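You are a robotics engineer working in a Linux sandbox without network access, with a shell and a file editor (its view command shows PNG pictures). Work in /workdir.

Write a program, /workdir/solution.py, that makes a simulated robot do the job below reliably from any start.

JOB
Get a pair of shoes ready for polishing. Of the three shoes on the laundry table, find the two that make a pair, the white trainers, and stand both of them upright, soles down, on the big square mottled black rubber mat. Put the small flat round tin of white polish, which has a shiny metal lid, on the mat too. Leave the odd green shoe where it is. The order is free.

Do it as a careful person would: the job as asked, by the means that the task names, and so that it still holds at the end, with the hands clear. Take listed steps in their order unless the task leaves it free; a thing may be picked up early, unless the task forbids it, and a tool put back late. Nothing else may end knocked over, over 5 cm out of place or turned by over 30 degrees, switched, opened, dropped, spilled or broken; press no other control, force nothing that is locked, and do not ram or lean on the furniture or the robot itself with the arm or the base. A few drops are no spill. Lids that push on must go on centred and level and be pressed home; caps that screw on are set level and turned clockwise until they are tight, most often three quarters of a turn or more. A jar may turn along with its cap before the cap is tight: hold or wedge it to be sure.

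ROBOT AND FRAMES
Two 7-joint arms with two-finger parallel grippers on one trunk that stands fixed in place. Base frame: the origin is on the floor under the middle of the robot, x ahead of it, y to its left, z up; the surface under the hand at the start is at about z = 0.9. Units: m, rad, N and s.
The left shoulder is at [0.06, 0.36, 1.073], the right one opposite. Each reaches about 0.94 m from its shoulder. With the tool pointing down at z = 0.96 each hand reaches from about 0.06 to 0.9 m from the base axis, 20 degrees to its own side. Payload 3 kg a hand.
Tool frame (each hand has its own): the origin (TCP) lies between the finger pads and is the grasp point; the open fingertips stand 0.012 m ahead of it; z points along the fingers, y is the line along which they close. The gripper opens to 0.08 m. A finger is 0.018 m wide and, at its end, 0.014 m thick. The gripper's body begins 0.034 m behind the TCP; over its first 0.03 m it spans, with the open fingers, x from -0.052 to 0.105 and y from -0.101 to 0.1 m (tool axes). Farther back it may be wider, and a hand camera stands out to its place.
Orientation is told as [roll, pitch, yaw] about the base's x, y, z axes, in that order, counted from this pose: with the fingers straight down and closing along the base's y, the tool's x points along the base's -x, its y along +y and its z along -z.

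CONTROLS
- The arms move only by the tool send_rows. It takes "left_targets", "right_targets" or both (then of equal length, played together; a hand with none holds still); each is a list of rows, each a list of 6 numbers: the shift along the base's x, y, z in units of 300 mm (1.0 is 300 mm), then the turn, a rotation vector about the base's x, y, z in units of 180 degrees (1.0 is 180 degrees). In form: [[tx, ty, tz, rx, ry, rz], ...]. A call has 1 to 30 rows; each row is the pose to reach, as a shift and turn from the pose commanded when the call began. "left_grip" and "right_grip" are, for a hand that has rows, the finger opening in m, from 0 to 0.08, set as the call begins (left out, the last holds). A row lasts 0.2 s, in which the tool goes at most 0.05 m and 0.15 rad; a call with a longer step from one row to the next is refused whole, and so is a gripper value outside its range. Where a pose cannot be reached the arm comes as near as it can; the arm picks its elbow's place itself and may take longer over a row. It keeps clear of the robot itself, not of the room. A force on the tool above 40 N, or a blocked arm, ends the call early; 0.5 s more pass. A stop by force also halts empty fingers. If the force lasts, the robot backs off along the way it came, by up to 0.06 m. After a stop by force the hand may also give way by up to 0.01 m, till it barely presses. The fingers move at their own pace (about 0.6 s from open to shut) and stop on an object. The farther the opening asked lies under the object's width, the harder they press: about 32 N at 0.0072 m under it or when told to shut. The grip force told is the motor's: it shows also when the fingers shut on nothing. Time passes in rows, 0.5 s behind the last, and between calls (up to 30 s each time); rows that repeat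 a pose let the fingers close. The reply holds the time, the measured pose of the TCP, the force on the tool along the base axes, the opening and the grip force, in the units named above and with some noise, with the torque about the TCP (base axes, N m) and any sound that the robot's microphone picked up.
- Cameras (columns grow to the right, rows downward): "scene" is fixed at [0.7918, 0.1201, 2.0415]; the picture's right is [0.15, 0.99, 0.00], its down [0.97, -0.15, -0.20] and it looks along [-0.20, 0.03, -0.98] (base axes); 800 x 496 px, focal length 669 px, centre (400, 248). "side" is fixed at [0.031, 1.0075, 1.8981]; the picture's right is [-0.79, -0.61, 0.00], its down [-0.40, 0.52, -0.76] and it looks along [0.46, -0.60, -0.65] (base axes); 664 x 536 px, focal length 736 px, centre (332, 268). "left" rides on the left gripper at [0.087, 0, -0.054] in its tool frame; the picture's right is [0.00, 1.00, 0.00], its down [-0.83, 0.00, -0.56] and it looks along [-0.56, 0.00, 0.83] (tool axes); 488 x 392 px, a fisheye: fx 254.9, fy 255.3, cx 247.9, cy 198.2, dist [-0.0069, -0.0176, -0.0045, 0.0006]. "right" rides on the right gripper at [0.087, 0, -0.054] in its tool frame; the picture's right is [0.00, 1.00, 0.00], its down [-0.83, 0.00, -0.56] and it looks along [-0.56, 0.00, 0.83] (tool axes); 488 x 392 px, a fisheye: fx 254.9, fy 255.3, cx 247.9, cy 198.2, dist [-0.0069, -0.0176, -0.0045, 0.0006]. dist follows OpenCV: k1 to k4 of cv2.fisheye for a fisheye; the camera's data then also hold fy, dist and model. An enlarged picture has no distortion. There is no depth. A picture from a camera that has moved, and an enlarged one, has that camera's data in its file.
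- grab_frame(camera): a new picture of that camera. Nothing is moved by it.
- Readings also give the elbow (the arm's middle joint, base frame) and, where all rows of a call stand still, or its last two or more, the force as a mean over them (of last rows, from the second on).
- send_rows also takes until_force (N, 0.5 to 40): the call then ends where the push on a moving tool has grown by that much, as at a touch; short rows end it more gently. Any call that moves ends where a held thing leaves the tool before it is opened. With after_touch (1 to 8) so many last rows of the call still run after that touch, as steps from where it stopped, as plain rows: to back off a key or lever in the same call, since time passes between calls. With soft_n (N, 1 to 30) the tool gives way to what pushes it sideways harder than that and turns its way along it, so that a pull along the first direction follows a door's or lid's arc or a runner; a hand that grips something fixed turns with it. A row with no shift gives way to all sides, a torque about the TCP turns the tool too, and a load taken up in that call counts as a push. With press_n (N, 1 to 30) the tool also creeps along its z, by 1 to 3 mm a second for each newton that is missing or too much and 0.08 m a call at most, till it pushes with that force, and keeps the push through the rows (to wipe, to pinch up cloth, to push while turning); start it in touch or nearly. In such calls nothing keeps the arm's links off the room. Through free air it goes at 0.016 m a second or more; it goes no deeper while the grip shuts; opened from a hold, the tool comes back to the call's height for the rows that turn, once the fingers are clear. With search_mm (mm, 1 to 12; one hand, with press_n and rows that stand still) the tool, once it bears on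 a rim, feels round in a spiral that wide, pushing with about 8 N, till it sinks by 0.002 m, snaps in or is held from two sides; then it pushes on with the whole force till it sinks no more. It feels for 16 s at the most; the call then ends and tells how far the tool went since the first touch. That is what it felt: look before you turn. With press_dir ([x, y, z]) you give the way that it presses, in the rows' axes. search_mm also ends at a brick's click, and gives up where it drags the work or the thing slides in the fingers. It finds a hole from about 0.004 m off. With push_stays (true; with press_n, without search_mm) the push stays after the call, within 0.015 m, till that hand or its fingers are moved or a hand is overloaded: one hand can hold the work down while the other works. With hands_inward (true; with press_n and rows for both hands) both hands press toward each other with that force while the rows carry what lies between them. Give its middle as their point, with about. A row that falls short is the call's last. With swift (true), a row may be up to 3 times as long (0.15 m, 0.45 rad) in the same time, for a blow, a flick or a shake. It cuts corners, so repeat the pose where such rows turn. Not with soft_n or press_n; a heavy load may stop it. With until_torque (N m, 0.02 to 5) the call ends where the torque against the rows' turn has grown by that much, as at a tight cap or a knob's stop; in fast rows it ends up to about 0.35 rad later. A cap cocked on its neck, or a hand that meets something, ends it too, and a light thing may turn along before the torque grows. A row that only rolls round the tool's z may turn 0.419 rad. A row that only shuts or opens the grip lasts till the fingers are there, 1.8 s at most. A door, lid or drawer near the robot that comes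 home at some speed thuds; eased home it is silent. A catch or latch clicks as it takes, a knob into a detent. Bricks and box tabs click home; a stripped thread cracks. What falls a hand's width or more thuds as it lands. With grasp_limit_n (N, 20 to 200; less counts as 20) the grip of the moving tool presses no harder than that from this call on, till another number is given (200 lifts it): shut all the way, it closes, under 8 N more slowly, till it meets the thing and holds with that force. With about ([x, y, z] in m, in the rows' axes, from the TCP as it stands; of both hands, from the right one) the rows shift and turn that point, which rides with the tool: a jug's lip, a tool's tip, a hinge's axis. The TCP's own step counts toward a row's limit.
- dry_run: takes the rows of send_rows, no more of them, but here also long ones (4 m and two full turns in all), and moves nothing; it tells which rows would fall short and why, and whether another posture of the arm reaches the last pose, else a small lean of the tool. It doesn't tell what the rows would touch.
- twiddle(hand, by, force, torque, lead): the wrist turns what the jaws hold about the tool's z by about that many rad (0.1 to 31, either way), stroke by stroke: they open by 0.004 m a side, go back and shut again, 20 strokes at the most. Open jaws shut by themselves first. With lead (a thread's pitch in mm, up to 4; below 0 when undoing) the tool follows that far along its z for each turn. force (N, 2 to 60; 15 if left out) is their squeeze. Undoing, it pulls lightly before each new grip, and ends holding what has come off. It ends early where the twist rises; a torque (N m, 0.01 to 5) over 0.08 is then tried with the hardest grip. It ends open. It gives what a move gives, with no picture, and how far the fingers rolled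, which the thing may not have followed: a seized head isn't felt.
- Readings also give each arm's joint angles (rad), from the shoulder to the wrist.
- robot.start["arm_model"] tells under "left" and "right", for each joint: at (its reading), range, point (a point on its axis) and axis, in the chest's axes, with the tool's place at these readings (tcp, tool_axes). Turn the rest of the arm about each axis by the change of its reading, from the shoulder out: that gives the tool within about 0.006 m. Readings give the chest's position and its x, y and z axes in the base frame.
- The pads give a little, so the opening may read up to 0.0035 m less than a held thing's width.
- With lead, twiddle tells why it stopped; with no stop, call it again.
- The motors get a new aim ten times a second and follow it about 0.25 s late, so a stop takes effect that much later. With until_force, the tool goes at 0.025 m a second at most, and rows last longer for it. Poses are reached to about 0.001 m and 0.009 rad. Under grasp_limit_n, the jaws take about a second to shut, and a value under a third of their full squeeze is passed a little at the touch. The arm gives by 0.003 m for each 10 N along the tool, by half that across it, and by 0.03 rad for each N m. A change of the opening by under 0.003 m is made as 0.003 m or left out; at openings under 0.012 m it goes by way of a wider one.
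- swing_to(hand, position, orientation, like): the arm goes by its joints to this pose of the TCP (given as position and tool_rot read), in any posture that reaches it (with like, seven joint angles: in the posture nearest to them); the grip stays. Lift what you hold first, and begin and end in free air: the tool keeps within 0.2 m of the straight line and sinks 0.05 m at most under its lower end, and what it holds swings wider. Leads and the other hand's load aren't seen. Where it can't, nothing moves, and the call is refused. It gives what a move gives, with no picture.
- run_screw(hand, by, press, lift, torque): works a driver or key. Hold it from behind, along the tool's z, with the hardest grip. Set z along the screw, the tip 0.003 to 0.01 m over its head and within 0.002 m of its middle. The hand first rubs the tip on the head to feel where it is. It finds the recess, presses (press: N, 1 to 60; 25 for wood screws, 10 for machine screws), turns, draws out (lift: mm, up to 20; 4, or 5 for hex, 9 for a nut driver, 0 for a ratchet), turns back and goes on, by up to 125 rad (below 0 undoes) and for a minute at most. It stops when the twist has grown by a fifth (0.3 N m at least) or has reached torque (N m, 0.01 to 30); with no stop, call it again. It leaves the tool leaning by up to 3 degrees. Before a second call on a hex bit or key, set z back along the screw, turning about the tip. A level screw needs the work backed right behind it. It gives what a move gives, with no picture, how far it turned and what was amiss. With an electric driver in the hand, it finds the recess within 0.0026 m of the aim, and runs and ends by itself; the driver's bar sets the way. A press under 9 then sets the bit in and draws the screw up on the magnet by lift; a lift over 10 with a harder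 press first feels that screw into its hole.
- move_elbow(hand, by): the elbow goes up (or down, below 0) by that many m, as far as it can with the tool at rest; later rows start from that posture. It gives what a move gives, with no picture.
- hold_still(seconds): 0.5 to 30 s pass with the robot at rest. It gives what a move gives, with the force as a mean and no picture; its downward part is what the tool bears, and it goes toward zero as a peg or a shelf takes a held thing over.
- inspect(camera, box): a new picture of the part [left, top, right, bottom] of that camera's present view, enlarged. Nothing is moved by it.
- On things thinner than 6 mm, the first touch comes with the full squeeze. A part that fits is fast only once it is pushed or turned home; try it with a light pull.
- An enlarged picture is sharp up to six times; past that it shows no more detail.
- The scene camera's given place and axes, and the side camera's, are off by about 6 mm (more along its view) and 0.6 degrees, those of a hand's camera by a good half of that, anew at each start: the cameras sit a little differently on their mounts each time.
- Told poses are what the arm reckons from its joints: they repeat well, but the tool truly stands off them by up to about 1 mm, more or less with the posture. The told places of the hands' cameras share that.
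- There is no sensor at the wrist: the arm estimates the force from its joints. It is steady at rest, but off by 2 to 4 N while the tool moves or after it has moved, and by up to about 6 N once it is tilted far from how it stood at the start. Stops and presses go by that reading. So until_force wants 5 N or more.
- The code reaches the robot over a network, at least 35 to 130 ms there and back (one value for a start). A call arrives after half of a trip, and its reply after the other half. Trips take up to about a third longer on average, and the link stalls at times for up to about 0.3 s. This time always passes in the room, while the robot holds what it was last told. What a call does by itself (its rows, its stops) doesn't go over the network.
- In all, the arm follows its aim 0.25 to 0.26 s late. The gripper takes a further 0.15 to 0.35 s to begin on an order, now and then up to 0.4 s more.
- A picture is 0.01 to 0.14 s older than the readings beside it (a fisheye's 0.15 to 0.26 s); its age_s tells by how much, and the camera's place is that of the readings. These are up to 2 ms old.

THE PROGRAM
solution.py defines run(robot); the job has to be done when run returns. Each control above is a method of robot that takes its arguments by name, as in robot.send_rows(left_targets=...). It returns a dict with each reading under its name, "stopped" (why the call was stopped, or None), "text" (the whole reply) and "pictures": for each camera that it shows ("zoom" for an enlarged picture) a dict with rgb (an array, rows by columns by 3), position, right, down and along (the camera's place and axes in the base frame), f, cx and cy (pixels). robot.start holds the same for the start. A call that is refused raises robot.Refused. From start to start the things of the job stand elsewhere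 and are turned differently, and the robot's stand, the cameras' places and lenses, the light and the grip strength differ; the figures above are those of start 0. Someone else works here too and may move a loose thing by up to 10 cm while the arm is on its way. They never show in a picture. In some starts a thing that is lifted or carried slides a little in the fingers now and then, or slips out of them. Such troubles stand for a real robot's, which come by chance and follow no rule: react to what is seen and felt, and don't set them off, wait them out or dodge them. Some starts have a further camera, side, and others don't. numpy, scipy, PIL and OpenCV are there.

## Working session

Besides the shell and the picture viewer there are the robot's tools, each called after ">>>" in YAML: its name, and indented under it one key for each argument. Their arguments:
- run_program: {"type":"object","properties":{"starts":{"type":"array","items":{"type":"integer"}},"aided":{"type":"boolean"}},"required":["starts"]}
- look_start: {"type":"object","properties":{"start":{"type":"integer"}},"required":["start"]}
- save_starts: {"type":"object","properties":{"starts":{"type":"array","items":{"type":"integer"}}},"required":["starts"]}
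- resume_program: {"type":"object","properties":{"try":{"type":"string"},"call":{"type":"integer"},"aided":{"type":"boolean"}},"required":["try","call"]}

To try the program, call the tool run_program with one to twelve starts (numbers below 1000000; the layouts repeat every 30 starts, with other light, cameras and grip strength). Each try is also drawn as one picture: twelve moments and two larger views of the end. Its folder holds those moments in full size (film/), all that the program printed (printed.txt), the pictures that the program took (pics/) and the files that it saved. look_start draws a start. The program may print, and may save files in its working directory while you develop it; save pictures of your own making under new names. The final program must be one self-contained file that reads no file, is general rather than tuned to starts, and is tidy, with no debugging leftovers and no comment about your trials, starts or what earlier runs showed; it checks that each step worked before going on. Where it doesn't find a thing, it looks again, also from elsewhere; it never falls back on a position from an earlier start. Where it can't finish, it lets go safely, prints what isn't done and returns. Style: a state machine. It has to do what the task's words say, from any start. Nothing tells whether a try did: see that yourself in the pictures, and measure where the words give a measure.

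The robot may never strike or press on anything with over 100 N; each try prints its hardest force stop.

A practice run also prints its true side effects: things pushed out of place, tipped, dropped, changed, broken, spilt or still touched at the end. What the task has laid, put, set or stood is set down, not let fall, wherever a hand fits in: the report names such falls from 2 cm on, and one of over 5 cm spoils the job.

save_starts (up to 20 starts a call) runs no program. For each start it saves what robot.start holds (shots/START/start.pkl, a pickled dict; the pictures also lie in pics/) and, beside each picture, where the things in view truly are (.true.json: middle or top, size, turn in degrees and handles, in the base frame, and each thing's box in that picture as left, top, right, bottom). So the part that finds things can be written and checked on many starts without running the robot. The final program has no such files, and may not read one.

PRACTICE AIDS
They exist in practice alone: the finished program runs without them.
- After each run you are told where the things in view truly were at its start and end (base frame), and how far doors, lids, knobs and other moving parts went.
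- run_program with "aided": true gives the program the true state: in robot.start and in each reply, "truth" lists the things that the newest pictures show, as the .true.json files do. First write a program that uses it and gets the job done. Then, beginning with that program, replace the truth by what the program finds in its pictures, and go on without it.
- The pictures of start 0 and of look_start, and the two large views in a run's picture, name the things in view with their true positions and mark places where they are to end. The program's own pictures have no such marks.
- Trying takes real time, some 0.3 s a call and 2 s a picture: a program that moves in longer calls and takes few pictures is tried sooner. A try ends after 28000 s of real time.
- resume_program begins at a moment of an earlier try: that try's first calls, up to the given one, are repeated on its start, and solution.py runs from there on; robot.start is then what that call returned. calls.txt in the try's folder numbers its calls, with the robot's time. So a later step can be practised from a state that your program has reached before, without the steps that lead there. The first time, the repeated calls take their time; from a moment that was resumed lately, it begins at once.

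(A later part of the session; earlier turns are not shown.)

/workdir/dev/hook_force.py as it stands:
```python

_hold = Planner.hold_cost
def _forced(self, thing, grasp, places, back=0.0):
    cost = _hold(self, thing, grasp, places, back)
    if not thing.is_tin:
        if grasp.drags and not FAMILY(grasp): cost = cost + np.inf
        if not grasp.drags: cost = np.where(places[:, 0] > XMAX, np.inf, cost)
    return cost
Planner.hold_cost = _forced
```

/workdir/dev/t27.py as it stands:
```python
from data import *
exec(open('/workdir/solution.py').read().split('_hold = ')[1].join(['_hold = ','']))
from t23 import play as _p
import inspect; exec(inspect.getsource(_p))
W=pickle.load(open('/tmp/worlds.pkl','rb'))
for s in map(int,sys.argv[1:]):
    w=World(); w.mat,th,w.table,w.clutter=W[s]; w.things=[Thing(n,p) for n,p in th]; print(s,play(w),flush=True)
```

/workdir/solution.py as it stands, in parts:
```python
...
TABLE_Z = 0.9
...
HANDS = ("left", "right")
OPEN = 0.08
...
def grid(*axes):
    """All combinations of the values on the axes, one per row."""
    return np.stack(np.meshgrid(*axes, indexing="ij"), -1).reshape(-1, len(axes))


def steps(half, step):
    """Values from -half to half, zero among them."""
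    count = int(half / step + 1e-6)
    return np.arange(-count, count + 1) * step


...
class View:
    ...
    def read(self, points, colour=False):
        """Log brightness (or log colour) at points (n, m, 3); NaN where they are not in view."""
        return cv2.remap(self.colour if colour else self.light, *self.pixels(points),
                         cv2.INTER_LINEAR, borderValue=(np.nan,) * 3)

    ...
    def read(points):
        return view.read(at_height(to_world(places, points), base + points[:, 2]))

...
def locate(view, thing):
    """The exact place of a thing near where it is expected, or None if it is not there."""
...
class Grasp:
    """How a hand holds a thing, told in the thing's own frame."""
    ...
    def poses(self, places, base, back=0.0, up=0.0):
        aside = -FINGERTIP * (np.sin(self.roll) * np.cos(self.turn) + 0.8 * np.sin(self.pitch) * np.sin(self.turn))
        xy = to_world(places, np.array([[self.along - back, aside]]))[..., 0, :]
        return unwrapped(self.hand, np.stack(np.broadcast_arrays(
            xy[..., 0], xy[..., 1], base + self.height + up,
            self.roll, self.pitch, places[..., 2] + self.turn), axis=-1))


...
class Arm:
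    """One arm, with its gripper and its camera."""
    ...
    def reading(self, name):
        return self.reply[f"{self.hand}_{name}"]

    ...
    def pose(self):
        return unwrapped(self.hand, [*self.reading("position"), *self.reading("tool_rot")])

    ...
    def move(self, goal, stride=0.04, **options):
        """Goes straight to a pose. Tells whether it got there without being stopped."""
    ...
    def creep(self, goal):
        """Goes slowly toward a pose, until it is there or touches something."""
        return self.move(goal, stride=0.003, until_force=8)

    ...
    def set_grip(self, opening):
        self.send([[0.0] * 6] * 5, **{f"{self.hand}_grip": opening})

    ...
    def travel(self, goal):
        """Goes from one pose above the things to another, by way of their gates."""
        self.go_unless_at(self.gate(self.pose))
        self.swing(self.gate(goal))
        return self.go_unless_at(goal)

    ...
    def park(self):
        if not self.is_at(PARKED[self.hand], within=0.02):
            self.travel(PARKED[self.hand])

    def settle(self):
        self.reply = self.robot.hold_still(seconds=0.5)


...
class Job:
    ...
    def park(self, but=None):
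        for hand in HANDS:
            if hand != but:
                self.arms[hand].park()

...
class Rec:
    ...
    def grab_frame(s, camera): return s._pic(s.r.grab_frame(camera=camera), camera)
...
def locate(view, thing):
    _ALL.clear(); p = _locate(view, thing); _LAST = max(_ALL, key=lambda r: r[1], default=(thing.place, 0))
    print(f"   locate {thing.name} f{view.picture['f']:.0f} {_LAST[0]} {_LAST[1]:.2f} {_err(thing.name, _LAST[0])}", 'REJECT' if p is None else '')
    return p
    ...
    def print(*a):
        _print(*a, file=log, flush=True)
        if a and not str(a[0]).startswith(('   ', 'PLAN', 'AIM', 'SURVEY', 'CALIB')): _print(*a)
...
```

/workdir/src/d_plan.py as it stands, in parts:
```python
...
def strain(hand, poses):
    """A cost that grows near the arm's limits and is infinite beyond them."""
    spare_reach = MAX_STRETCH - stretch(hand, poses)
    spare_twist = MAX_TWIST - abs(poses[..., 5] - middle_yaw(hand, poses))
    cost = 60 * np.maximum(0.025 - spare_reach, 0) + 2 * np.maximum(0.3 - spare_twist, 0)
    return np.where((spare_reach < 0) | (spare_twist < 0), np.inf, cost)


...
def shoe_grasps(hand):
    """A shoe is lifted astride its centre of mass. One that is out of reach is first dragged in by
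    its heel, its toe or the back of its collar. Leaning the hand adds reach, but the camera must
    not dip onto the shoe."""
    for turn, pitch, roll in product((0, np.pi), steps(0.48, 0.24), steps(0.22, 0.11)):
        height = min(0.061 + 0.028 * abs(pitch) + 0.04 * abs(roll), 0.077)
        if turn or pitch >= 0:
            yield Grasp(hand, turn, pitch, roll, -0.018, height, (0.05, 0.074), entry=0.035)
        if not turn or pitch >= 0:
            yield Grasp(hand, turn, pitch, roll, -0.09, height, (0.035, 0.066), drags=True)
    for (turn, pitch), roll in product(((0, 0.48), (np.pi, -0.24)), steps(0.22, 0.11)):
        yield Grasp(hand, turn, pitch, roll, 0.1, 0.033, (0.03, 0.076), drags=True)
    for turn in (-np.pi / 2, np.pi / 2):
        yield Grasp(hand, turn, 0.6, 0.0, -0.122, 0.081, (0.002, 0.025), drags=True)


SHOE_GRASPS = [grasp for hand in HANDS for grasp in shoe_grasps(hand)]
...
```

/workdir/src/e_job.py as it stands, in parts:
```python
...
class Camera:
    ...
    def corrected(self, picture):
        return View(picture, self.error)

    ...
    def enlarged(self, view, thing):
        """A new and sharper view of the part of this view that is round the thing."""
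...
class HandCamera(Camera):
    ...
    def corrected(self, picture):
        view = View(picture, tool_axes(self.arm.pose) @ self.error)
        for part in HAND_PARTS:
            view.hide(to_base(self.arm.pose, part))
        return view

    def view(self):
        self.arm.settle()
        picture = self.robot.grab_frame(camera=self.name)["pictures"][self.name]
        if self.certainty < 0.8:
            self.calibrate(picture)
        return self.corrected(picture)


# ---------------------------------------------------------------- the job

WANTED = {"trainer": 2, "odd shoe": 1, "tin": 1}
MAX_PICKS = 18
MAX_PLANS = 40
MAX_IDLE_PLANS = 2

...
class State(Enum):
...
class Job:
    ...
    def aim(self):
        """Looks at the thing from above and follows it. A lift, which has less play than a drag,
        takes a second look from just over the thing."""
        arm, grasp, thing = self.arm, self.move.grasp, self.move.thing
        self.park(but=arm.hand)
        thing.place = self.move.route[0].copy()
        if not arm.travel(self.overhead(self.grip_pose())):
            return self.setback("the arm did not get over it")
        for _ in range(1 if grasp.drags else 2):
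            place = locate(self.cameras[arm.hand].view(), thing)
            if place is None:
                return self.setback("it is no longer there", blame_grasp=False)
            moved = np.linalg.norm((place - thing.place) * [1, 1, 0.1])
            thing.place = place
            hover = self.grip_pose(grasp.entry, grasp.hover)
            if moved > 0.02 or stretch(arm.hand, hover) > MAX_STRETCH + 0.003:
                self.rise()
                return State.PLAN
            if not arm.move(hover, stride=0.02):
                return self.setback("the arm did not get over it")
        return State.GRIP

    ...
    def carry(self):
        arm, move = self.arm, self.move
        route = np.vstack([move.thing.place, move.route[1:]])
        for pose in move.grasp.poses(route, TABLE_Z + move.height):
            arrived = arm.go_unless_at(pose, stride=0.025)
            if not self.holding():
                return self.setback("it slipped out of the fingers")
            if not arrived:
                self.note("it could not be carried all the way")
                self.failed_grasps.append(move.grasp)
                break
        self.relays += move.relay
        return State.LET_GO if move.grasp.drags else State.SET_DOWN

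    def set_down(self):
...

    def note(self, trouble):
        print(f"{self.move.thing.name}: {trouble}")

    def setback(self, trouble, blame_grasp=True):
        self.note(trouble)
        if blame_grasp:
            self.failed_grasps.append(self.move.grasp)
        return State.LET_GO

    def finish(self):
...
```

```bash
cd /workdir; for s in 13 12 4 18; do echo "=== $s"; grep -n -A14 "drag True" runs/014_start$s/log.txt | grep -v "pic zoom\|swing" | head -48 | cut -c1-200; done
```

```text
=== 13
39:PLAN trainer left turn 3 p -0.24 r 0.00 drag True h 0.0 relay True cost 14.1 [0.773 0.153 2.9  ] [0.701 0.107 3.021] [0.701 0.107 3.021] [0.63  0.06  3.142]
41-   #39 pic left
42-   locate trainer f255 [0.782 0.151 2.885] 0.67 <2,-1,0> REJECT
43-trainer: it is no longer there
44-AIM [0.773 0.153 2.9  ] <-7,1,1> LET_GO
46-   #44 pic scene
48-   locate trainer f2759 [0.773 0.153 2.905] 1.45 <-7,1,1> 
50-   locate trainer f2416 [ 0.647 -0.358  0.015] 1.29 <2,-1,-0> 
52-   locate tin f4189 [0.516 0.406 0.   ] 0.80 <-10,-4,-0> 
53-SURVEY mat [ 0.639 -0.232  0.056] <-0,-1,1> odd shoe[0.837 0.436 2.07 ]<-10,-6,2> trainer[0.773 0.153 2.905]<-7,1,1> trainer[ 0.647 -0.358  0.015]<2,-1,-0> tin[0.516 0.406 0.   ]<-10,-4,-0>
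54:PLAN trainer left turn 3 p -0.24 r 0.00 drag True h 0.0 relay True cost 14.1 [0.773 0.153 2.905] [0.701 0.107 3.023] [0.701 0.107 3.023] [0.63  0.06  3.142]
56-   #51 pic left
57-   locate trainer f255 [0.781 0.151 2.89 ] 0.75 <1,-1,1> REJECT
58-trainer: it is no longer there
59-AIM [0.773 0.153 2.905] <-7,1,1> LET_GO
61-   #56 pic scene
63-   locate trainer f2759 [0.773 0.153 2.9  ] 1.45 <-7,1,1> 
65-   locate trainer f2416 [ 0.647 -0.358  0.015] 1.29 <2,-1,-0> 
67-   locate tin f4189 [0.516 0.406 0.   ] 0.80 <-10,-4,-0> 
68-SURVEY mat [ 0.639 -0.232  0.056] <-0,-1,1> odd shoe[0.837 0.436 2.07 ]<-10,-6,2> trainer[0.773 0.153 2.9  ]<-7,1,1> trainer[ 0.647 -0.358  0.015]<2,-1,-0> tin[0.516 0.406 0.   ]<-10,-4,-0>
69:PLAN trainer left turn 3 p -0.24 r 0.00 drag True h 0.0 relay True cost 14.1 [0.773 0.153 2.9  ] [0.701 0.107 3.021] [0.701 0.107 3.021] [0.63  0.06  3.142]
71-   #63 pic left
72-   locate trainer f255 [0.774 0.153 2.885] 0.70 <-6,1,0> REJECT
73-trainer: it is no longer there
74-AIM [0.773 0.153 2.9  ] <-7,1,1> LET_GO
76-   #68 pic scene
78-   locate trainer f2759 [0.773 0.153 2.905] 1.45 <-7,1,1> 
80-   locate trainer f2416 [ 0.647 -0.358  0.015] 1.29 <2,-1,-0> 
82-   locate tin f4189 [0.516 0.406 0.   ] 0.80 <-10,-4,-0> 
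83-SURVEY mat [ 0.639 -0.232  0.056] <-0,-1,1> odd shoe[0.837 0.436 2.07 ]<-10,-6,2> trainer[0.773 0.153 2.905]<-7,1,1> trainer[ 0.647 -0.358  0.015]<2,-1,-0> tin[0.516 0.406 0.   ]<-10,-4,-0>
84:PLAN trainer left turn 3 p -0.24 r 0.00 drag True h 0.0 relay True cost 14.1 [0.773 0.153 2.905] [0.701 0.107 3.023] [0.701 0.107 3.023] [0.63  0.06  3.142]
86-   #75 pic left
87-   locate trainer f255 [0.774 0.153 2.885] 0.71 <-6,1,0> REJECT
88-trainer: it is no longer there
89-AIM [0.773 0.153 2.905] <-7,1,1> LET_GO
91-   #80 pic scene
93-   locate trainer f2759 [0.773 0.153 2.9  ] 1.45 <-7,1,1> 
95-   locate trainer f2416 [ 0.647 -0.358  0.015] 1.29 <2,-1,-0> 
97-   locate tin f4189 [0.516 0.406 0.   ] 0.81 <-10,-4,-0> 
98-SURVEY mat [ 0.639 -0.232  0.056] <-0,-1,1> odd shoe[0.837 0.436 2.069]<-10,-6,2> trainer[0.773 0.153 2.9  ]<-7,1,1> trainer[ 0.647 -0.358  0.015]<2,-1,-0> tin[0.516 0.406 0.   ]<-10,-4,-0>
99:PLAN trainer left turn 3 p -0.24 r 0.00 drag True h 0.0 relay True cost 14.1 [0.773 0.153 2.9  ] [0.701 0.107 3.021] [0.701 0.107 3.021] [0.63  0.06  3.142]
101-   #87 pic left
102-   locate trainer f255 [0.781 0.151 2.885] 0.68 <1,-1,0> REJECT
103-trainer: it is no longer there
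104-AIM [0.773 0.153 2.9  ] <-7,1,1> LET_GO
106-   #92 pic scene
108-   locate trainer f2759 [0.773 0.153 2.905] 1.45 <-7,1,1> 
110-   locate trainer f2416 [ 0.647 -0.358  0.015] 1.29 <2,-1,-0> 
=== 12
56:PLAN trainer left turn 3 p -0.24 r 0.00 drag True h 0.0 relay True cost 14.6 [0.801 0.349 3.775] [0.715 0.19  3.72 ] [0.715 0.19  3.72 ] [0.63  0.03  3.665]
58-   #57 pic left
59-   locate trainer f255 [0.804 0.355 3.78 ] 0.86 <3,2,1> 
60-AIM [0.804 0.355 3.78 ] <3,2,1> GRIP
61-   #59 t=102.6 left [0.7237, 0.2966, 0.9322] [0.002, -0.237, 0.635] w 0.08 F [0.8, 0.7, 1.4] T [-0.08, 0.14, 0.1] 
62-   #60 t=105.1 left [0.7232, 0.2959, 0.9351] [-0.005, -0.244, 0.637] w 0.049 F [-0.4, -1.7, 4.5] T [-0.11, 0.17, -0.12] 
63-   #61 t=106.1 left [0.6925, 0.2409, 0.9313] [-0.002, -0.237, 0.618] w 0.0 F [0.8, 1.1, 1.9] T [-0.09, 0.07, -0.16] stopped in row 3 (left hand): the held thing left the tool; cp is now the measure
64-trainer: it slipped out of the fingers
66-   #67 pic scene trainer[0.805 0.349 0.945]-141.0/0
68-   locate trainer f1414 [0.804 0.345 3.815] 1.46 <-1,-4,-0> 
70-   locate trainer f1956 [ 0.696 -0.393  3.2  ] 1.15 <-4,-4,1> 
--
74:PLAN trainer left turn 0 p 0.48 r 0.00 drag True h 0.0 relay True cost 15.3 [0.804 0.345 3.815] [0.717 0.187 3.74 ] [0.717 0.187 3.74 ] [0.63  0.03  3.665]
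76-   #74 pic left
77-   locate trainer f255 [0.802 0.347 3.825] 1.35 <-3,-2,0> 
78-AIM [0.802 0.347 3.825] <-3,-2,0> GRIP
79-   #76 t=136.8 left [0.7246, 0.2842, 0.9331] [-0.002, 0.482, -2.461] w 0.08 F [-1.4, 3.0, 2.3] T [-0.3, 0.0, -0.24] 
80-   #77 t=139.2 left [0.7237, 0.2828, 0.9358] [0.005, 0.487, -2.452] w 0.0446 F [-1.6, 1.6, 7.1] T [-0.49, -0.13, -0.23] 
81-   #78 t=140.2 left [0.6973, 0.2385, 0.932] [-0.002, 0.478, -2.485] w 0.0077 F [0.7, 2.7, 0.3] T [-0.12, 0.0, -0.22] stopped in row 3 (left hand): the held thing left the tool; cp is now the measur
82-trainer: it slipped out of the fingers
84-   #84 pic scene trainer[0.809 0.347 0.945]-140.0/0
86-   locate trainer f1423 [0.809 0.344 3.835] 1.43 <-0,-3,-0> 
88-   locate trainer f1956 [ 0.696 -0.393  3.2  ] 1.14 <-4,-4,1> 
--
92:PLAN trainer left turn 3 p -0.24 r -0.11 drag True h 0.0 relay True cost 15.9 [0.809 0.344 3.835] [0.719 0.187 3.75 ] [0.719 0.187 3.75 ] [0.63  0.03  3.665]
94-   #91 pic left
95-   locate trainer f255 [0.812 0.35  3.84 ] 0.83 <3,3,0> 
96-AIM [0.812 0.35  3.84 ] <3,3,0> GRIP
97-   #93 t=171.1 left [0.7349, 0.2866, 0.9321] [-0.106, -0.239, 0.702] w 0.08 F [0.6, 2.0, 2.5] T [-0.21, 0.12, -0.05] 
98-   #94 t=173.6 left [0.7346, 0.2855, 0.9352] [-0.101, -0.243, 0.707] w 0.049 F [-1.6, -0.3, 6.6] T [-0.06, -0.04, -0.04] 
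99-   #95 t=174.7 left [0.6985, 0.2291, 0.9325] [-0.107, -0.244, 0.665] w 0.018 F [0.7, 0.8, 0.8] T [0.09, 0.07, -0.1] stopped in row 4 (left hand): the held thing left the tool; cp is now the measure
100-trainer: it slipped out of the fingers
102-   #101 pic scene trainer[0.814 0.341 0.945]-141.0/0
104-   locate trainer f1414 [0.814 0.337 3.83 ] 1.46 <-0,-4,0> 
106-   locate trainer f1956 [ 0.696 -0.393  3.2  ] 1.14 <-4,-4,1> 
--
110:PLAN trainer left turn 3 p -0.24 r 0.11 drag True h 0.0 relay True cost 15.9 [0.814 0.337 3.83 ] [0.722 0.184 3.748] [0.722 0.184 3.748] [0.63  0.03  3.665]
112-   #108 pic left
113-   locate trainer f255 [0.817 0.344 3.83 ] 0.79 <3,3,0> 
114-AIM [0.817 0.344 3.83 ] <3,3,0> GRIP
115-   #110 t=204.9 left [0.7403, 0.2794, 0.9322] [0.11, -0.239, 0.688] w 0.08 F [0.8, 0.9, 2.0] T [-0.14, 0.12, 0.03] 
116-   #111 t=206.9 left [0.7402, 0.279, 0.9345] [0.105, -0.243, 0.686] w 0.0527 F [-1.0, 0.0, 3.9] T [-0.45, -0.22, -0.11] 
117-   #112 t=208.1 left [0.7027, 0.2229, 0.9318] [0.11, -0.244, 0.661] w 0.0 F [1.0, 2.1, -0.3] T [-0.17, 0.02, -0.07] stopped in row 4 (left hand): the held thing left the tool; cp is now the measur
118-trainer: it slipped out of the fingers
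120-   #118 pic scene trainer[0.808 0.339 0.945]-136.0/0
122-   locate trainer f1956 [ 0.696 -0.393  3.2  ] 1.15 <-4,-4,1> 
124-   locate trainer f1423 [0.808 0.335 3.91 ] 1.43 <-0,-4,0> 
--
=== 4
39:PLAN trainer left turn 3 p -0.24 r 0.00 drag True h 0.0 relay True cost 14.8 [0.766 0.303 2.34 ] [0.713 0.212 1.955] [0.713 0.212 1.955] [0.66  0.12  1.571]
41-   #42 pic left
42-   locate trainer f255 [0.765 0.302 2.34 ] 0.73 <1,-4,0> REJECT
43-trainer: it is no longer there
44-AIM [0.766 0.303 2.34 ] <2,-3,0> LET_GO
46-   #47 pic scene
48-   locate trainer f1708 [0.766 0.303 2.34 ] 1.45 <2,-3,0> 
50-   locate trainer f3003 [ 0.695 -0.374  3.175] 1.01 <2,-4,2> 
52-   locate tin f4528 [0.565 0.516 0.   ] 0.75 <3,-2,-0> 
53-SURVEY mat [ 0.691 -0.244  0.   ] <1,-1,0> odd shoe[ 0.938  0.545 -2.636]<3,-6,5> trainer[0.766 0.303 2.34 ]<2,-3,0> trainer[ 0.695 -0.374  3.175]<2,-4,2> tin[0.565 0.516 0.   ]<3,-2,-0>
54:PLAN trainer left turn 3 p -0.24 r 0.00 drag True h 0.0 relay True cost 14.8 [0.766 0.303 2.34 ] [0.713 0.212 1.955] [0.713 0.212 1.955] [0.66  0.12  1.571]
56-   #54 pic left
57-   locate trainer f255 [0.766 0.303 2.335] 0.73 <2,-3,-0> REJECT
58-trainer: it is no longer there
59-AIM [0.766 0.303 2.34 ] <2,-3,0> LET_GO
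61-   #59 pic scene
63-   locate trainer f1708 [0.766 0.303 2.34 ] 1.44 <2,-3,0> 
65-   locate trainer f3003 [ 0.694 -0.374  3.175] 1.02 <1,-4,2> 
67-   locate tin f4528 [0.566 0.511 0.   ] 0.88 <4,-7,-0> 
68-SURVEY mat [ 0.691 -0.244  0.   ] <1,-1,0> odd shoe[ 0.938  0.546 -2.635]<3,-5,5> trainer[0.766 0.303 2.34 ]<2,-3,0> trainer[ 0.694 -0.374  3.175]<1,-4,2> tin[0.566 0.511 0.   ]<4,-7,-0>
69:PLAN trainer left turn 3 p -0.24 r 0.00 drag True h 0.0 relay True cost 14.8 [0.766 0.303 2.34 ] [0.713 0.212 1.955] [0.713 0.212 1.955] [0.66  0.12  1.571]
71-   #66 pic left
72-   locate trainer f255 [0.765 0.303 2.34 ] 0.77 <1,-3,0> 
73-AIM [0.765 0.303 2.34 ] <1,-3,0> GRIP
74-   #68 t=120.9 left [0.6965, 0.3743, 0.932] [0.002, -0.238, -0.801] w 0.0799 F [0.4, -0.2, 2.1] T [0.1, 0.1, -0.02] 
75-   #69 t=122.8 left [0.6963, 0.3755, 0.9344] [0.001, -0.234, -0.798] w 0.0509 F [-1.7, 2.9, 4.9] T [0.07, 0.04, 0.05] 
76-   #70 t=124.6 left [0.6766, 0.3061, 0.9341] [0.004, -0.246, -1.175] w 0.0487 F [2.0, 3.8, 1.0] T [-0.05, 0.18, 0.32] 
77-   #71 t=126.3 left [0.6599, 0.2201, 0.9331] [-0.002, -0.237, -1.574] w 0.0466 F [0.2, 5.5, 6.9] T [-0.1, -0.13, 0.12] 
79-   #77 pic scene trainer[0.669 0.109 0.945]95.0/0
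81-   locate trainer f3003 [ 0.694 -0.374  3.175] 1.02 <1,-4,2> 
83-   locate trainer f2282 [0.671 0.107 1.66 ] 1.40 <2,-2,0> 
=== 18
61:PLAN trainer left turn 0 p 0.48 r 0.00 drag True h 0.0 relay True cost 17.5 [0.796 0.332 1.88 ] [0.743 0.316 1.725] [0.743 0.316 1.725] [0.69  0.3   1.571]
63-   #64 pic left
64-   locate trainer f255 [0.789 0.334 1.89 ] 1.35 <-1,2,-1> 
65-AIM [0.789 0.334 1.89 ] <-1,2,-1> GRIP
66-   #66 t=118.3 left [0.7571, 0.4284, 0.934] [0.0, 0.476, 1.89] w 0.08 F [-2.0, 2.3, 0.1] T [-0.06, 0.09, 0.18] 
67-   #67 t=121.0 left [0.7569, 0.4323, 0.94] [-0.009, 0.473, 1.895] w 0.0413 F [-3.8, 5.9, 9.9] T [-0.09, 0.18, 0.13] 
68-   #68 t=121.8 left [0.7569, 0.4323, 0.9398] [-0.005, 0.485, 1.896] w 0.041 F [-9.6, 9.2, 21.6] T [-0.14, -0.02, 0.13] 
69-   #69 t=123.3 left [0.7275, 0.4097, 0.9203] [0.017, 0.483, 1.722] w 0.0 F [-1.2, 3.1, -0.3] T [0.03, 0.13, 0.28] stopped in row 3 (left hand): the held thing left the tool; cp is now the measured 
70-trainer: it slipped out of the fingers
72-   #75 pic scene trainer[0.775 0.274 0.945]114.0/0
74-   locate trainer f2329 [ 0.608 -0.206  6.245] 1.11 <-0,-6,-0> 
--
80:PLAN trainer left turn 3 p -0.24 r 0.00 drag True h 0.0 relay True cost 14.8 [0.781 0.274 1.97 ] [0.75  0.257 2.294] [0.75  0.257 2.294] [0.72  0.24  2.618]
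82-   #82 pic left
83-   locate trainer f255 [0.774 0.27  1.92 ] 0.63 <-1,-4,-4> REJECT
84-trainer: it is no longer there
85-AIM [0.781 0.274 1.97 ] <6,-0,-1> LET_GO
87-   #87 pic scene
89-   locate trainer f2329 [ 0.608 -0.205  6.24 ] 1.10 <-0,-5,-0> 
91-   locate trainer f1567 [0.781 0.274 1.97 ] 1.33 <6,-0,-1> 
93-   locate tin f3447 [0.524 0.556 0.   ] 0.74 <5,3,0> 
94-SURVEY mat [ 0.65  -0.095 -0.026] <0,-1,-1> odd shoe[ 0.778  0.57  -2.911]<9,2,2> trainer[ 0.608 -0.205  6.24 ]<-0,-5,-0> trainer[0.781 0.274 1.97 ]<6,-0,-1> tin[0.524 0.556 0.   ]<5,3,0>
95:PLAN trainer left turn 3 p -0.24 r 0.00 drag True h 0.0 relay True cost 14.8 [0.781 0.274 1.97 ] [0.75  0.257 2.294] [0.75  0.257 2.294] [0.72  0.24  2.618]
97-   #94 pic left
98-   locate trainer f255 [0.775 0.272 1.97 ] 0.70 <-0,-2,-1> REJECT
99-trainer: it is no longer there
100-AIM [0.781 0.274 1.97 ] <6,-0,-1> LET_GO
102-   #99 pic scene
104-   locate trainer f2329 [ 0.608 -0.205  6.24 ] 1.11 <-0,-5,-0> 
106-   locate trainer f1567 [0.781 0.274 1.97 ] 1.33 <6,-0,-1> 
108-   locate tin f3447 [0.524 0.556 0.   ] 0.75 <5,3,0> 
109-SURVEY mat [ 0.65  -0.095 -0.026] <0,-1,-1> odd shoe[ 0.778  0.57  -2.913]<9,2,2> trainer[ 0.608 -0.205  6.24 ]<-0,-5,-0> trainer[0.781 0.274 1.97 ]<6,-0,-1> tin[0.524 0.556 0.   ]<5,3,0>
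110:PLAN trainer left turn 3 p -0.24 r 0.00 drag True h 0.0 relay True cost 14.8 [0.781 0.274 1.97 ] [0.75  0.257 2.294] [0.75  0.257 2.294] [0.72  0.24  2.618]
112-   #106 pic left
113-   locate trainer f255 [0.775 0.273 1.98 ] 0.74 <0,-1,-1> REJECT
114-trainer: it is no longer there
115-AIM [0.781 0.274 1.97 ] <6,-0,-1> LET_GO
117-   #111 pic scene
119-   locate trainer f2329 [ 0.608 -0.205  6.24 ] 1.10 <-0,-5,-0> 
121-   locate trainer f1567 [0.781 0.274 1.97 ] 1.33 <6,-0,-1> 
123-   locate tin f3447 [0.524 0.556 0.   ] 0.74 <5,3,0> 
124-SURVEY mat [ 0.65  -0.095 -0.026] <0,-1,-1> odd shoe[ 0.778  0.57  -2.91 ]<9,2,2> trainer[ 0.608 -0.205  6.24 ]<-0,-5,-0> trainer[0.781 0.274 1.97 ]<6,-0,-1> tin[0.524 0.556 0.   ]<5,3,0>
125:PLAN trainer left turn 3 p -0.24 r 0.00 drag True h 0.0 relay True cost 14.8 [0.781 0.274 1.97 ] [0.75  0.257 2.294] [0.75  0.257 2.294] [0.72  0.24  2.618]
127-   #118 pic left
128-   locate trainer f255 [0.775 0.273 1.975] 0.65 <-0,-1,-1> REJECT
129-trainer: it is no longer there
130-AIM [0.781 0.274 1.97 ] <6,-0,-1> LET_GO
132-   #123 pic scene
```

```bash
cd /workdir/dev; cat t15.py; cat mont.py; OMP_NUM_THREADS=1 python3 t15.py 014_start13:39 014_start12:57 014_start12:74 014_start18:82
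```

```text
from data import *
want=[a.split(':') for a in sys.argv[1:]]
D=closeups(['/workdir/runs/'+r for r in sorted({w[0] for w in want})]); ims=[]
for d in D:
    if [d['run'],str(d['n'])] not in want: continue
    v=view_of(d); im=d['pic']['rgb'][:,:,::-1].copy(); im[np.isnan(v.light)]//=2
    c=np.vstack([collar(32,0),instep(np.linspace(-.01,.06,8),[-.015,.015])]) if d['kind']=='trainer' else at_height(around(24)*0.031,0.025)
    u,w=v.pixels(at_height(to_world(d['place'],c),d['base']+c[:,2]))
    for a,b in zip(u,w): cv2.circle(im,(int(round(a)),int(round(b))),1,(0,0,255),-1)
    cv2.putText(im,f"{d['run']}:{d['n']} age {d['pic'].get('age_s')} tilt {d['tilt']}",(5,380),0,0.6,(0,255,255),2); ims.append(im)
mont(ims,'dev/m.png',4)
import sys,cv2,numpy as np
def mont(files,out,cols=3,sc=1.0,label=True):
    ims=[]
    for f in files:
        im=cv2.imread(f) if isinstance(f,str) else f
        if sc!=1: im=cv2.resize(im,None,fx=sc,fy=sc,interpolation=cv2.INTER_AREA if sc<1 else cv2.INTER_CUBIC)
        if label and isinstance(f,str): cv2.putText(im,f.split('/')[-1][:-4],(5,18),0,0.6,(0,0,255),2)
        ims.append(im)
    h=max(i.shape[0] for i in ims);w=max(i.shape[1] for i in ims)
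    rows=(len(ims)+cols-1)//cols
    S=np.zeros((rows*h,cols*w,3),np.uint8)
    for k,i in enumerate(ims):
        S[k//cols*h:k//cols*h+i.shape[0],k%cols*w:k%cols*w+i.shape[1]]=i
    cv2.imwrite(out,S)
if __name__=='__main__':
    mont(sys.argv[4:],sys.argv[1],int(sys.argv[2]),float(sys.argv[3]))Traceback (most recent call last):
  File "/workdir/dev/t15.py", line 3, in <module>
    D=closeups(['/workdir/runs/'+r for r in sorted({w[0] for w in want})]); ims=[]
  File "/workdir/dev/data.py", line 16, in closeups
    M=mounts(run)
  File "/workdir/dev/data.py", line 10, in mounts
    S=load(int(run.split('start')[1]))
  File "/workdir/dev/geo.py", line 15, in load
    def load(s): return pickle.load(open(f'shots/{s}/start.pkl','rb'))
                                    ~~~~^^^^^^^^^^^^^^^^^^^^^^^^^^^^^
FileNotFoundError: [Errno 2] No such file or directory: 'shots/12/start.pkl'
```

View /workdir/dev/m.png

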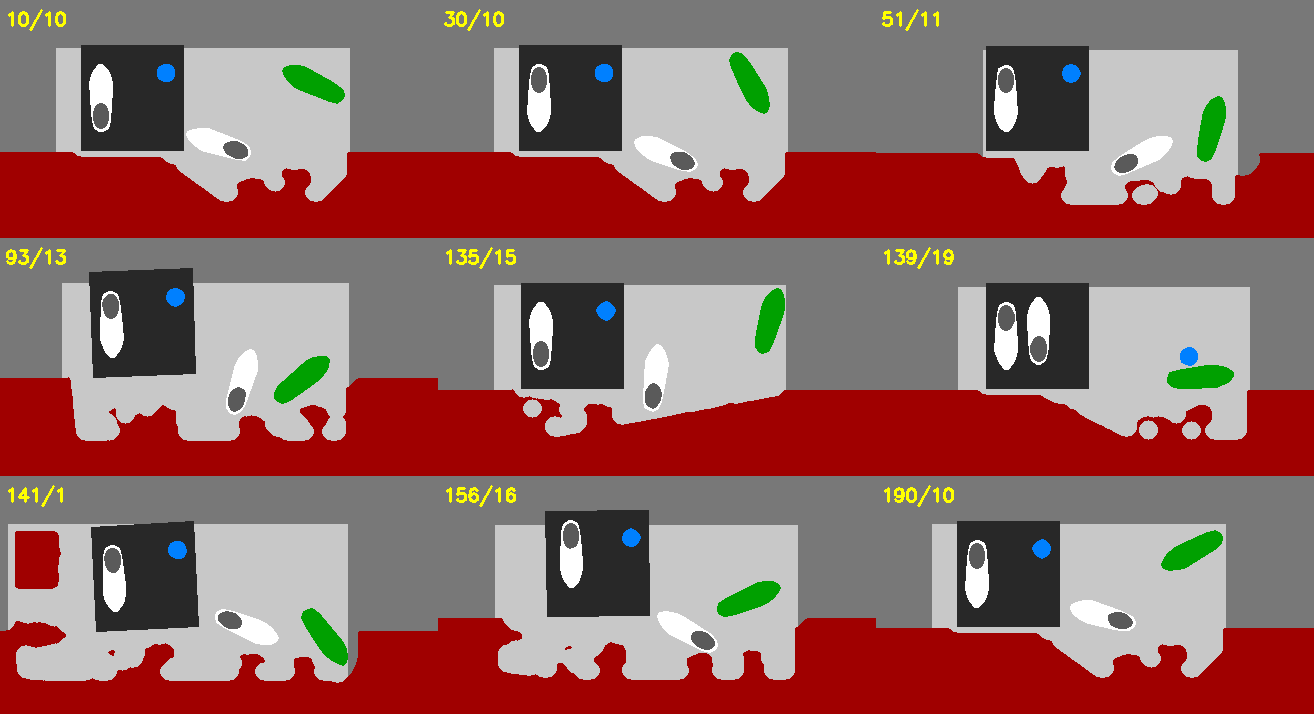

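```bash
cd /workdir; OMP_NUM_THREADS=1 python3 dev/t15.py 014_start13:39 014_start12:57 014_start12:74 014_start18:82 && echo ok
```

```text
ok
```

View /workdir/dev/m.png

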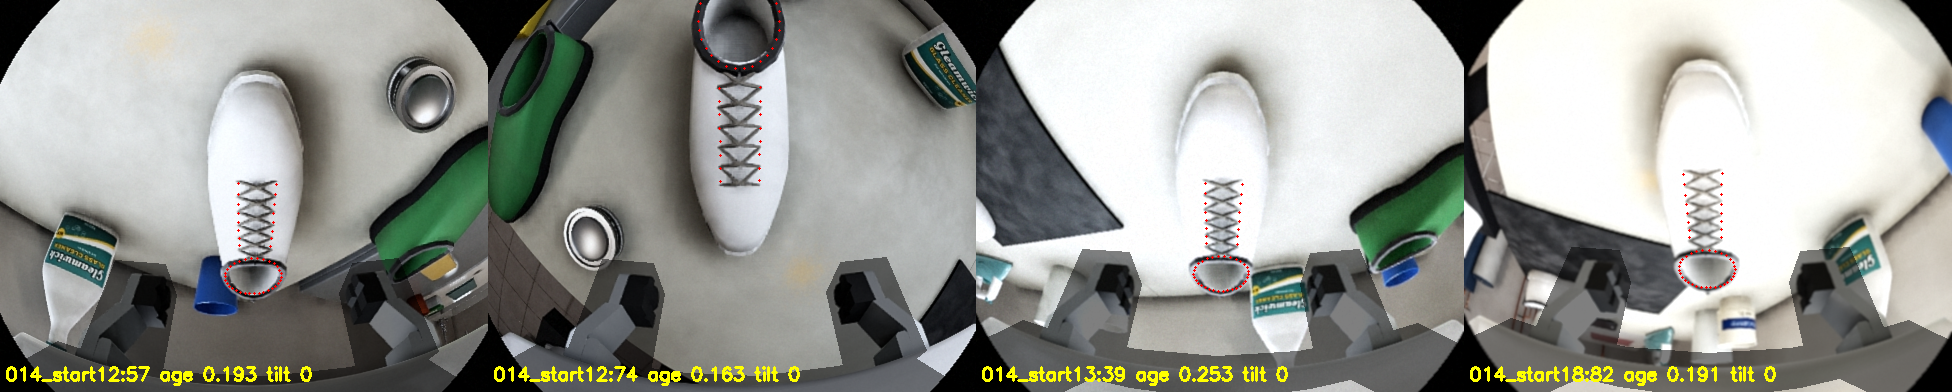

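```bash
cd /workdir; cat > dev/probe1.py <<'E'

np.set_printoptions(precision=4, suppress=True, linewidth=200)
def run(robot):
    arms = {h: Arm(robot, h) for h in HANDS}
    for a in arms.values(): a.park()
    arm = arms['left']
    def truth(rep, near):
        T = rep['truth']; T = T.get('things', T) if isinstance(T, dict) else T
        t = min((t for t in T if t['name'] == 'trainer' and 'size' in t), key=lambda t: np.hypot(*(np.array(t['centre'][:2]) - near)))
        return np.r_[t['centre'][:2], np.radians(t['yaw'])], t['tilt']
    place, _ = truth(robot.start, [0.9, 0.3])
    first = True
    for turn, pitch, u, h, entry in [(0, .48, .06, .045, -.04), (0, .48, .045, .052, -.05), (0, .48, .075, .04, -.03), (0, .48, .1, .018, -.02), (0, .48, .03, .058, -.065),
                                     (np.pi, -.24, .06, .045, -.04), (np.pi, -.24, .045, .052, -.05), (np.pi, -.24, .075, .04, -.03), (np.pi, -.24, .03, .058, -.065)]:
        g = Grasp('left', turn, pitch, 0, u, h, (0, 1), entry, True)
        P = lambda p, b=0, up=0: g.poses(p, TABLE_Z, b, up)
        hover = P(place, entry, g.hover)
        if first or abs(hover[5] - arm.pose[5]) > 1: arm.travel(hover)
        else: arm.move(hover)
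        first = False
        print('---', turn, pitch, u, h, 'place', place)
        ok1 = arm.creep(P(place, entry, 0.0)); ok2 = arm.creep(P(place))
        print('  reached', ok1, ok2, (arm.pose - P(place))[:3], arm.reading('wrist_force'))
        arm.set_grip(0.0); print('  grip', arm.opening, (arm.pose - P(place))[:3], arm.reading('wrist_force'))
        fwd = np.r_[np.cos(place[2]), np.sin(place[2]), 0]; side = np.r_[-fwd[1], fwd[0], 0]
        for d in (0.05 * fwd, 0.05 * fwd + 0.04 * side, 0 * fwd):
            arm.move(P(place + d), stride=0.015); print('  drag', arm.opening, arm.reading('wrist_force'), arm.reply['stopped'])
        arm.set_grip(OPEN); arm.move(P(place, entry, 0.005), stride=0.015); arm.move(hover, stride=0.015); arm.settle()
        new, tilt = truth(robot.grab_frame(camera='left'), place[:2]); print('  shoe moved', new - place, tilt); place = new
    arm.park()
E
cat src/*.py dev/probe1.py > solution.py
```

```text
(no output)
```

>>> run_program:
  starts: [12]
  aided: true

```text
start 12: the program ran to its end; ended at 216 s after 121 calls; force stops 4, the hardest at 70 N; side effects: none; picture: runs/015_start12/film.png
truly, at the start (base frame, m): white polish tin middle [0.602, 0.404, 0.912], turned -108.0 degrees; rubber mat middle [0.695, -0.262, 0.904], turned 5.0 degrees; trainer middle [0.562, 0.173, 0.945], turned -110.0 degrees; trainer middle [0.801, 0.353, 0.945], turned -144.0 degrees; garden clog middle [0.644, 0.56, 0.945], turned -175.0 degrees
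truly, at the end (base frame, m): white polish tin middle [0.602, 0.404, 0.912], turned -108.0 degrees; rubber mat middle [0.695, -0.262, 0.904], turned 5.0 degrees; trainer middle [0.562, 0.173, 0.945], turned -110.0 degrees; trainer middle [1.009, 0.494, 0.945], turned -151.0 degrees; garden clog middle [0.644, 0.56, 0.945], turned -175.0 degrees; kitchen scale tare button middle [0.552, -0.705, 0.919], slid to -0.0 (shut 0.0, open 0.002); kitchen scale middle [0.638, -0.65, 0.909], turned -90.0 degrees
truly, parts that move: kitchen scale tare button slides from 0 (shut) to 2 (open) mm: -0 at the start, -0 to -0 on the way, -0 at the end
 held thing left the tool; the commanded pose is now the measured one
  drag 0.0 [-0.1, 1.1, 0.1] stopped in row 2 (left hand): the force on the tool passed its limit at 40 N (the readings are from after the stop); the commanded pose is now the measured one
  shoe moved [0.027 0.008 0.   ] 0
--- 0 0.48 0.1 0.018 place [ 0.9     0.441  -2.6529]
  reached True False [-0.0004 -0.0003  0.0012] [-1.3, 2.4, 2.7]
  grip 0.0512 [-0.001  -0.0009  0.0025] [-1.4, 0.9, 7.5]
  drag 0.0062 [1.2, 2.2, 0.5] stopped in row 4 (left hand): the held thing left the tool; the commanded pose is now the measured one
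  drag 0.0 [0.7, 2.8, 1.1] None
  drag 0.0 [-1.9, -1.1, 2.9] None
  shoe moved [ 0.031   0.031  -0.2094] 0
--- 0 0.48 0.03 0.058 place [ 0.931   0.472  -2.8623]
  reached True True [ 0.     -0.0004 -0.0007] [-2.0, 1.5, 1.1]
  grip 0.066 [ 0.      0.0001 -0.0002] [-0.5, 2.0, 0.0]
  drag 0.0654 [2.4, 2.4, 3.5] None
  drag 0.0654 [-0.7, 5.5, 3.6] None
  drag 0.066 [-1.5, -1.3, 3.4] None
  shoe moved [ 0.004  -0.002   0.0698] 0
--- 3.141592653589793 -0.24 0.06 0.045 place [ 0.935   0.47   -2.7925]
  reached True True [-0.0004  0.0005  0.0001] [-2.7, 2.6, 3.0]
  grip 0.0657 [-0.      0.0005  0.0005] [-1.4, 2.5, 2.2]
  drag 0.0645 [5.5, 1.5, 4.7] None
  drag 0.0645 [-3.3, 7.5, 8.6] None
  drag 0.0657 [-4.8, -3.4, 9.8] None
  shoe moved [ 0.004  -0.006   0.0349] 0
--- 3.141592653589793 -0.24 0.045 0.052 place [ 0.939   0.464  -2.7576]
  reached True True [-0.0004 -0.0002 -0.0001] [-1.1, 1.6, -0.2]
  grip 0.0657 [-0.0004 -0.0003  0.0011] [0.7, 1.0, 3.5]
  drag 0.0648 [4.5, 3.2, 2.6] None
  drag 0.0648 [-2.5, 4.4, 3.5] None
  drag 0.0651 [-0.4, 0.5, 2.1] None
  shoe moved [0.011  0.005  0.1222] 0
--- 3.141592653589793 -0.24 0.075 0.04 place [ 0.95    0.469  -2.6354]
  reached True True [-0.0002  0.0007 -0.    ] [0.8, 0.7, 0.2]
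  grip 0.0567 [-0.0002 -0.0002  0.0038] [-5.6, 1.1, 4.9]
  drag 0.0325 [-0.6, -0.3, 9.1] None
  drag 0.0 [-0.8, 1.8, 1.1] stopped in row 3 (left hand): the force on the tool passed its limit at 40 N (the readings are from after the stop); the commanded pose is now the measured one
  drag 0.0 [-4.2, -2.1, 4.2] None
  shoe moved [0.059 0.025 0.   ] 0
--- 3.141592653589793 -0.24 0.03 0.058 place [ 1.009   0.494  -2.6354]
  reached False False [-0.0848 -0.0388  0.045 ] [-0.1, 0.7, 1.9]
  grip 0.0 [-0.0848 -0.039   0.045 ] [0.0, 0.6, 1.9]
  drag 0.0 [0.3, 0.8, 1.5] None
  drag 0.0 [1.1, 2.3, 1.3] None
  drag 0.0 [1.2, 2.6, 1.2] None
  shoe moved [0. 0. 0.] 0
```

```bash
cd /workdir; head -32 runs/015_start12/printed.txt | cut -c1-170
```

```text
--- 0 0.48 0.06 0.045 place [ 0.801   0.353  -2.5133]
  reached True False [-0.0212 -0.0156  0.0015] [0.0, 2.5, 1.8]
  grip 0.0 [-0.0218 -0.015   0.0003] [1.4, 2.5, 1.4]
  drag 0.0 [-0.1, 3.8, 2.4] None
  drag 0.0 [0.8, 2.5, 0.5] None
  drag 0.0 [-0.5, 0.3, 2.7] None
  shoe moved [ 0.01    0.08   -0.1396] 0
--- 0 0.48 0.045 0.052 place [ 0.811   0.433  -2.6529]
  reached True False [-0.0211 -0.0117 -0.0002] [0.8, 3.0, 1.9]
  grip 0.0561 [-0.0216 -0.0119  0.0024] [-3.3, 2.9, 6.6]
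  drag 0.0434 [-3.6, 0.6, 8.6] None
  drag 0.0 [-4.5, 0.7, 3.8] stopped in row 3 (left hand): the force on the tool passed its limit at 70 N (the readings are from after the stop); the commanded pose is now
  drag 0.0 [-0.4, 2.5, 2.3] stopped in row 5 (left hand): the force on the tool passed its limit at 40 N (the readings are from after the stop); the commanded pose is now
  shoe moved [0.062 0.    0.   ] 0
--- 0 0.48 0.075 0.04 place [ 0.873   0.433  -2.6529]
  reached True True [ 0.0002 -0.0004  0.0003] [0.0, 2.1, 1.1]
  grip 0.057 [-0.0001 -0.0008  0.0027] [-4.2, 1.2, 7.7]
  drag 0.031 [0.8, 1.4, 0.7] stopped in row 4 (left hand): the held thing left the tool; the commanded pose is now the measured one
  drag 0.0 [-2.4, 1.5, 1.8] stopped in row 2 (left hand): the held thing left the tool; the commanded pose is now the measured one
  drag 0.0 [-0.1, 1.1, 0.1] stopped in row 2 (left hand): the force on the tool passed its limit at 40 N (the readings are from after the stop); the commanded pose is now
  shoe moved [0.027 0.008 0.   ] 0
--- 0 0.48 0.1 0.018 place [ 0.9     0.441  -2.6529]
  reached True False [-0.0004 -0.0003  0.0012] [-1.3, 2.4, 2.7]
  grip 0.0512 [-0.001  -0.0009  0.0025] [-1.4, 0.9, 7.5]
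  drag 0.0062 [1.2, 2.2, 0.5] stopped in row 4 (left hand): the held thing left the tool; the commanded pose is now the measured one
  drag 0.0 [0.7, 2.8, 1.1] None
  drag 0.0 [-1.9, -1.1, 2.9] None
  shoe moved [ 0.031   0.031  -0.2094] 0
--- 0 0.48 0.03 0.058 place [ 0.931   0.472  -2.8623]
  reached True True [ 0.     -0.0004 -0.0007] [-2.0, 1.5, 1.1]
  grip 0.066 [ 0.      0.0001 -0.0002] [-0.5, 2.0, 0.0]
  drag 0.0654 [2.4, 2.4, 3.5] None
```

```bash
cd /workdir; python3 - <<'E'
p='src/d_plan.py'; s=open(p).read()
s=s.replace('''    for (turn, pitch), roll in product(((0, 0.48), (np.pi, -0.24)), steps(0.22, 0.11)):
        yield Grasp(hand, turn, pitch, roll, 0.1, 0.033, (0.03, 0.076), drags=True)
''','''        if pitch * np.cos(turn) > 0:
            yield Grasp(hand, turn, pitch, roll, 0.04, height - 0.012, (0.05, 0.074), drags=True)
''')
s=s.replace("its heel, its toe or the back","its heel, its forefoot or the back")
open(p,'w').write(s)
p='src/e_job.py'; s=open(p).read()
s=s.replace('''            place = locate(self.cameras[arm.hand].view(), thing)
            if place is None:
                return self.setback("it is no longer there", blame_grasp=False)
''','''            place = self.cameras[arm.hand].find(thing)
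            if place is None:
                return self.setback("it is not seen where it was")
''')
s=s.replace('''    def setback(self, trouble, blame_grasp=True):
        self.note(trouble)
        if blame_grasp:
            self.failed_grasps.append(self.move.grasp)
        return State.LET_GO
''','''    def setback(self, trouble, then=State.LET_GO):
        """Tells what went wrong and counts it against the grasp."""
        print(f"{self.move.thing.name}: {trouble}")
        self.failed_grasps.append(self.move.grasp)
        return then
''')
s=s.replace('''    def note(self, trouble):
        print(f"{self.move.thing.name}: {trouble}")

''','')
s=s.replace('''        route = np.vstack([move.thing.place, move.route[1:]])
''','''        route = np.vstack([move.thing.place, move.route[1:]])
        then = State.LET_GO if move.grasp.drags else State.SET_DOWN
''')
s=s.replace('''                self.note("it could not be carried all the way")
                self.failed_grasps.append(move.grasp)
                break
        self.relays += move.relay
        return State.LET_GO if move.grasp.drags else State.SET_DOWN
''','''                return self.setback("it could not be taken all the way", then)
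        self.relays += move.relay
        return then
''')
s=s.replace('''        return self.corrected(picture)

''','''        return self.corrected(picture)

    def find(self, thing):
        """The thing's exact place, from the plain view or else from an enlarged one, or None."""
        view = self.view()
        place = locate(view, thing)
        return locate(self.enlarged(view, thing), thing) if place is None else place

''')
open(p,'w').write(s)
E
dev/build.sh log; cat dev/hook_force.py >> solution.py; cat >> solution.py <<'E'
XMAX = 0.73
FAMILY = lambda g: g.along > 0
MAX_PLANS = 9
E
cd dev; OMP_NUM_THREADS=1 python3 t27.py 13 19 12 4 18; cat > t26.py <<'E'
from data import *
def reach(grasps):
    out=[]
    for y in (0.0,0.1,0.2,0.35):
        row=[]
        for h in np.radians(np.arange(-180,180,20)):
            P=grid(np.arange(0.7,1.1,0.005),[y],[h]); ok=np.zeros(len(P),bool)
            for g in grasps:
                ok|=np.isfinite(strain(g.hand,g.poses(P,TABLE_Z,g.entry,g.hover)))&np.isfinite(strain(g.hand,g.poses(P,TABLE_Z,0,g.hover)))
            row.append(P[ok,0].max())
        out.append(row)
    return (np.array(out)*100).round().astype(int)
print(np.arange(-180,180,20)); print(reach(SHOE_GRASPS),len(SHOE_GRASPS))
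E
OMP_NUM_THREADS=1 python3 t26.py
```

```text
13 (True, ['trr3', 'trlDR14', 'trr2', 'til1'])
19 (True, ['trr3', 'trlDR15', 'trr3', 'til1'])
12 (True, ['trr2', 'trlDR15', 'trr2', 'til2'])
4 (True, ['trr1', 'trlDR14', 'trr2', 'til1'])
18 (True, ['trl3', 'trlDR15', 'trl3', 'til2'])
[-180 -160 -140 -120 -100  -80  -60  -40  -20    0   20   40   60   80  100  120  140  160]
[[ 91  91  91  90  90  93  94  96  96  96  96  96  94  93  90  90  91  91]
 [ 95  94  92  87  92  96  97  99  99 100  98  94  93  89  91  93  95  94]
 [ 97  97  95  92  93  97  99 101 102 102 101  98  97  93  92  95  97  97]
 [ 98  98  97  95  91  97 100 101 103 103 103 101  97  96  92  95  98  98]] 204
```

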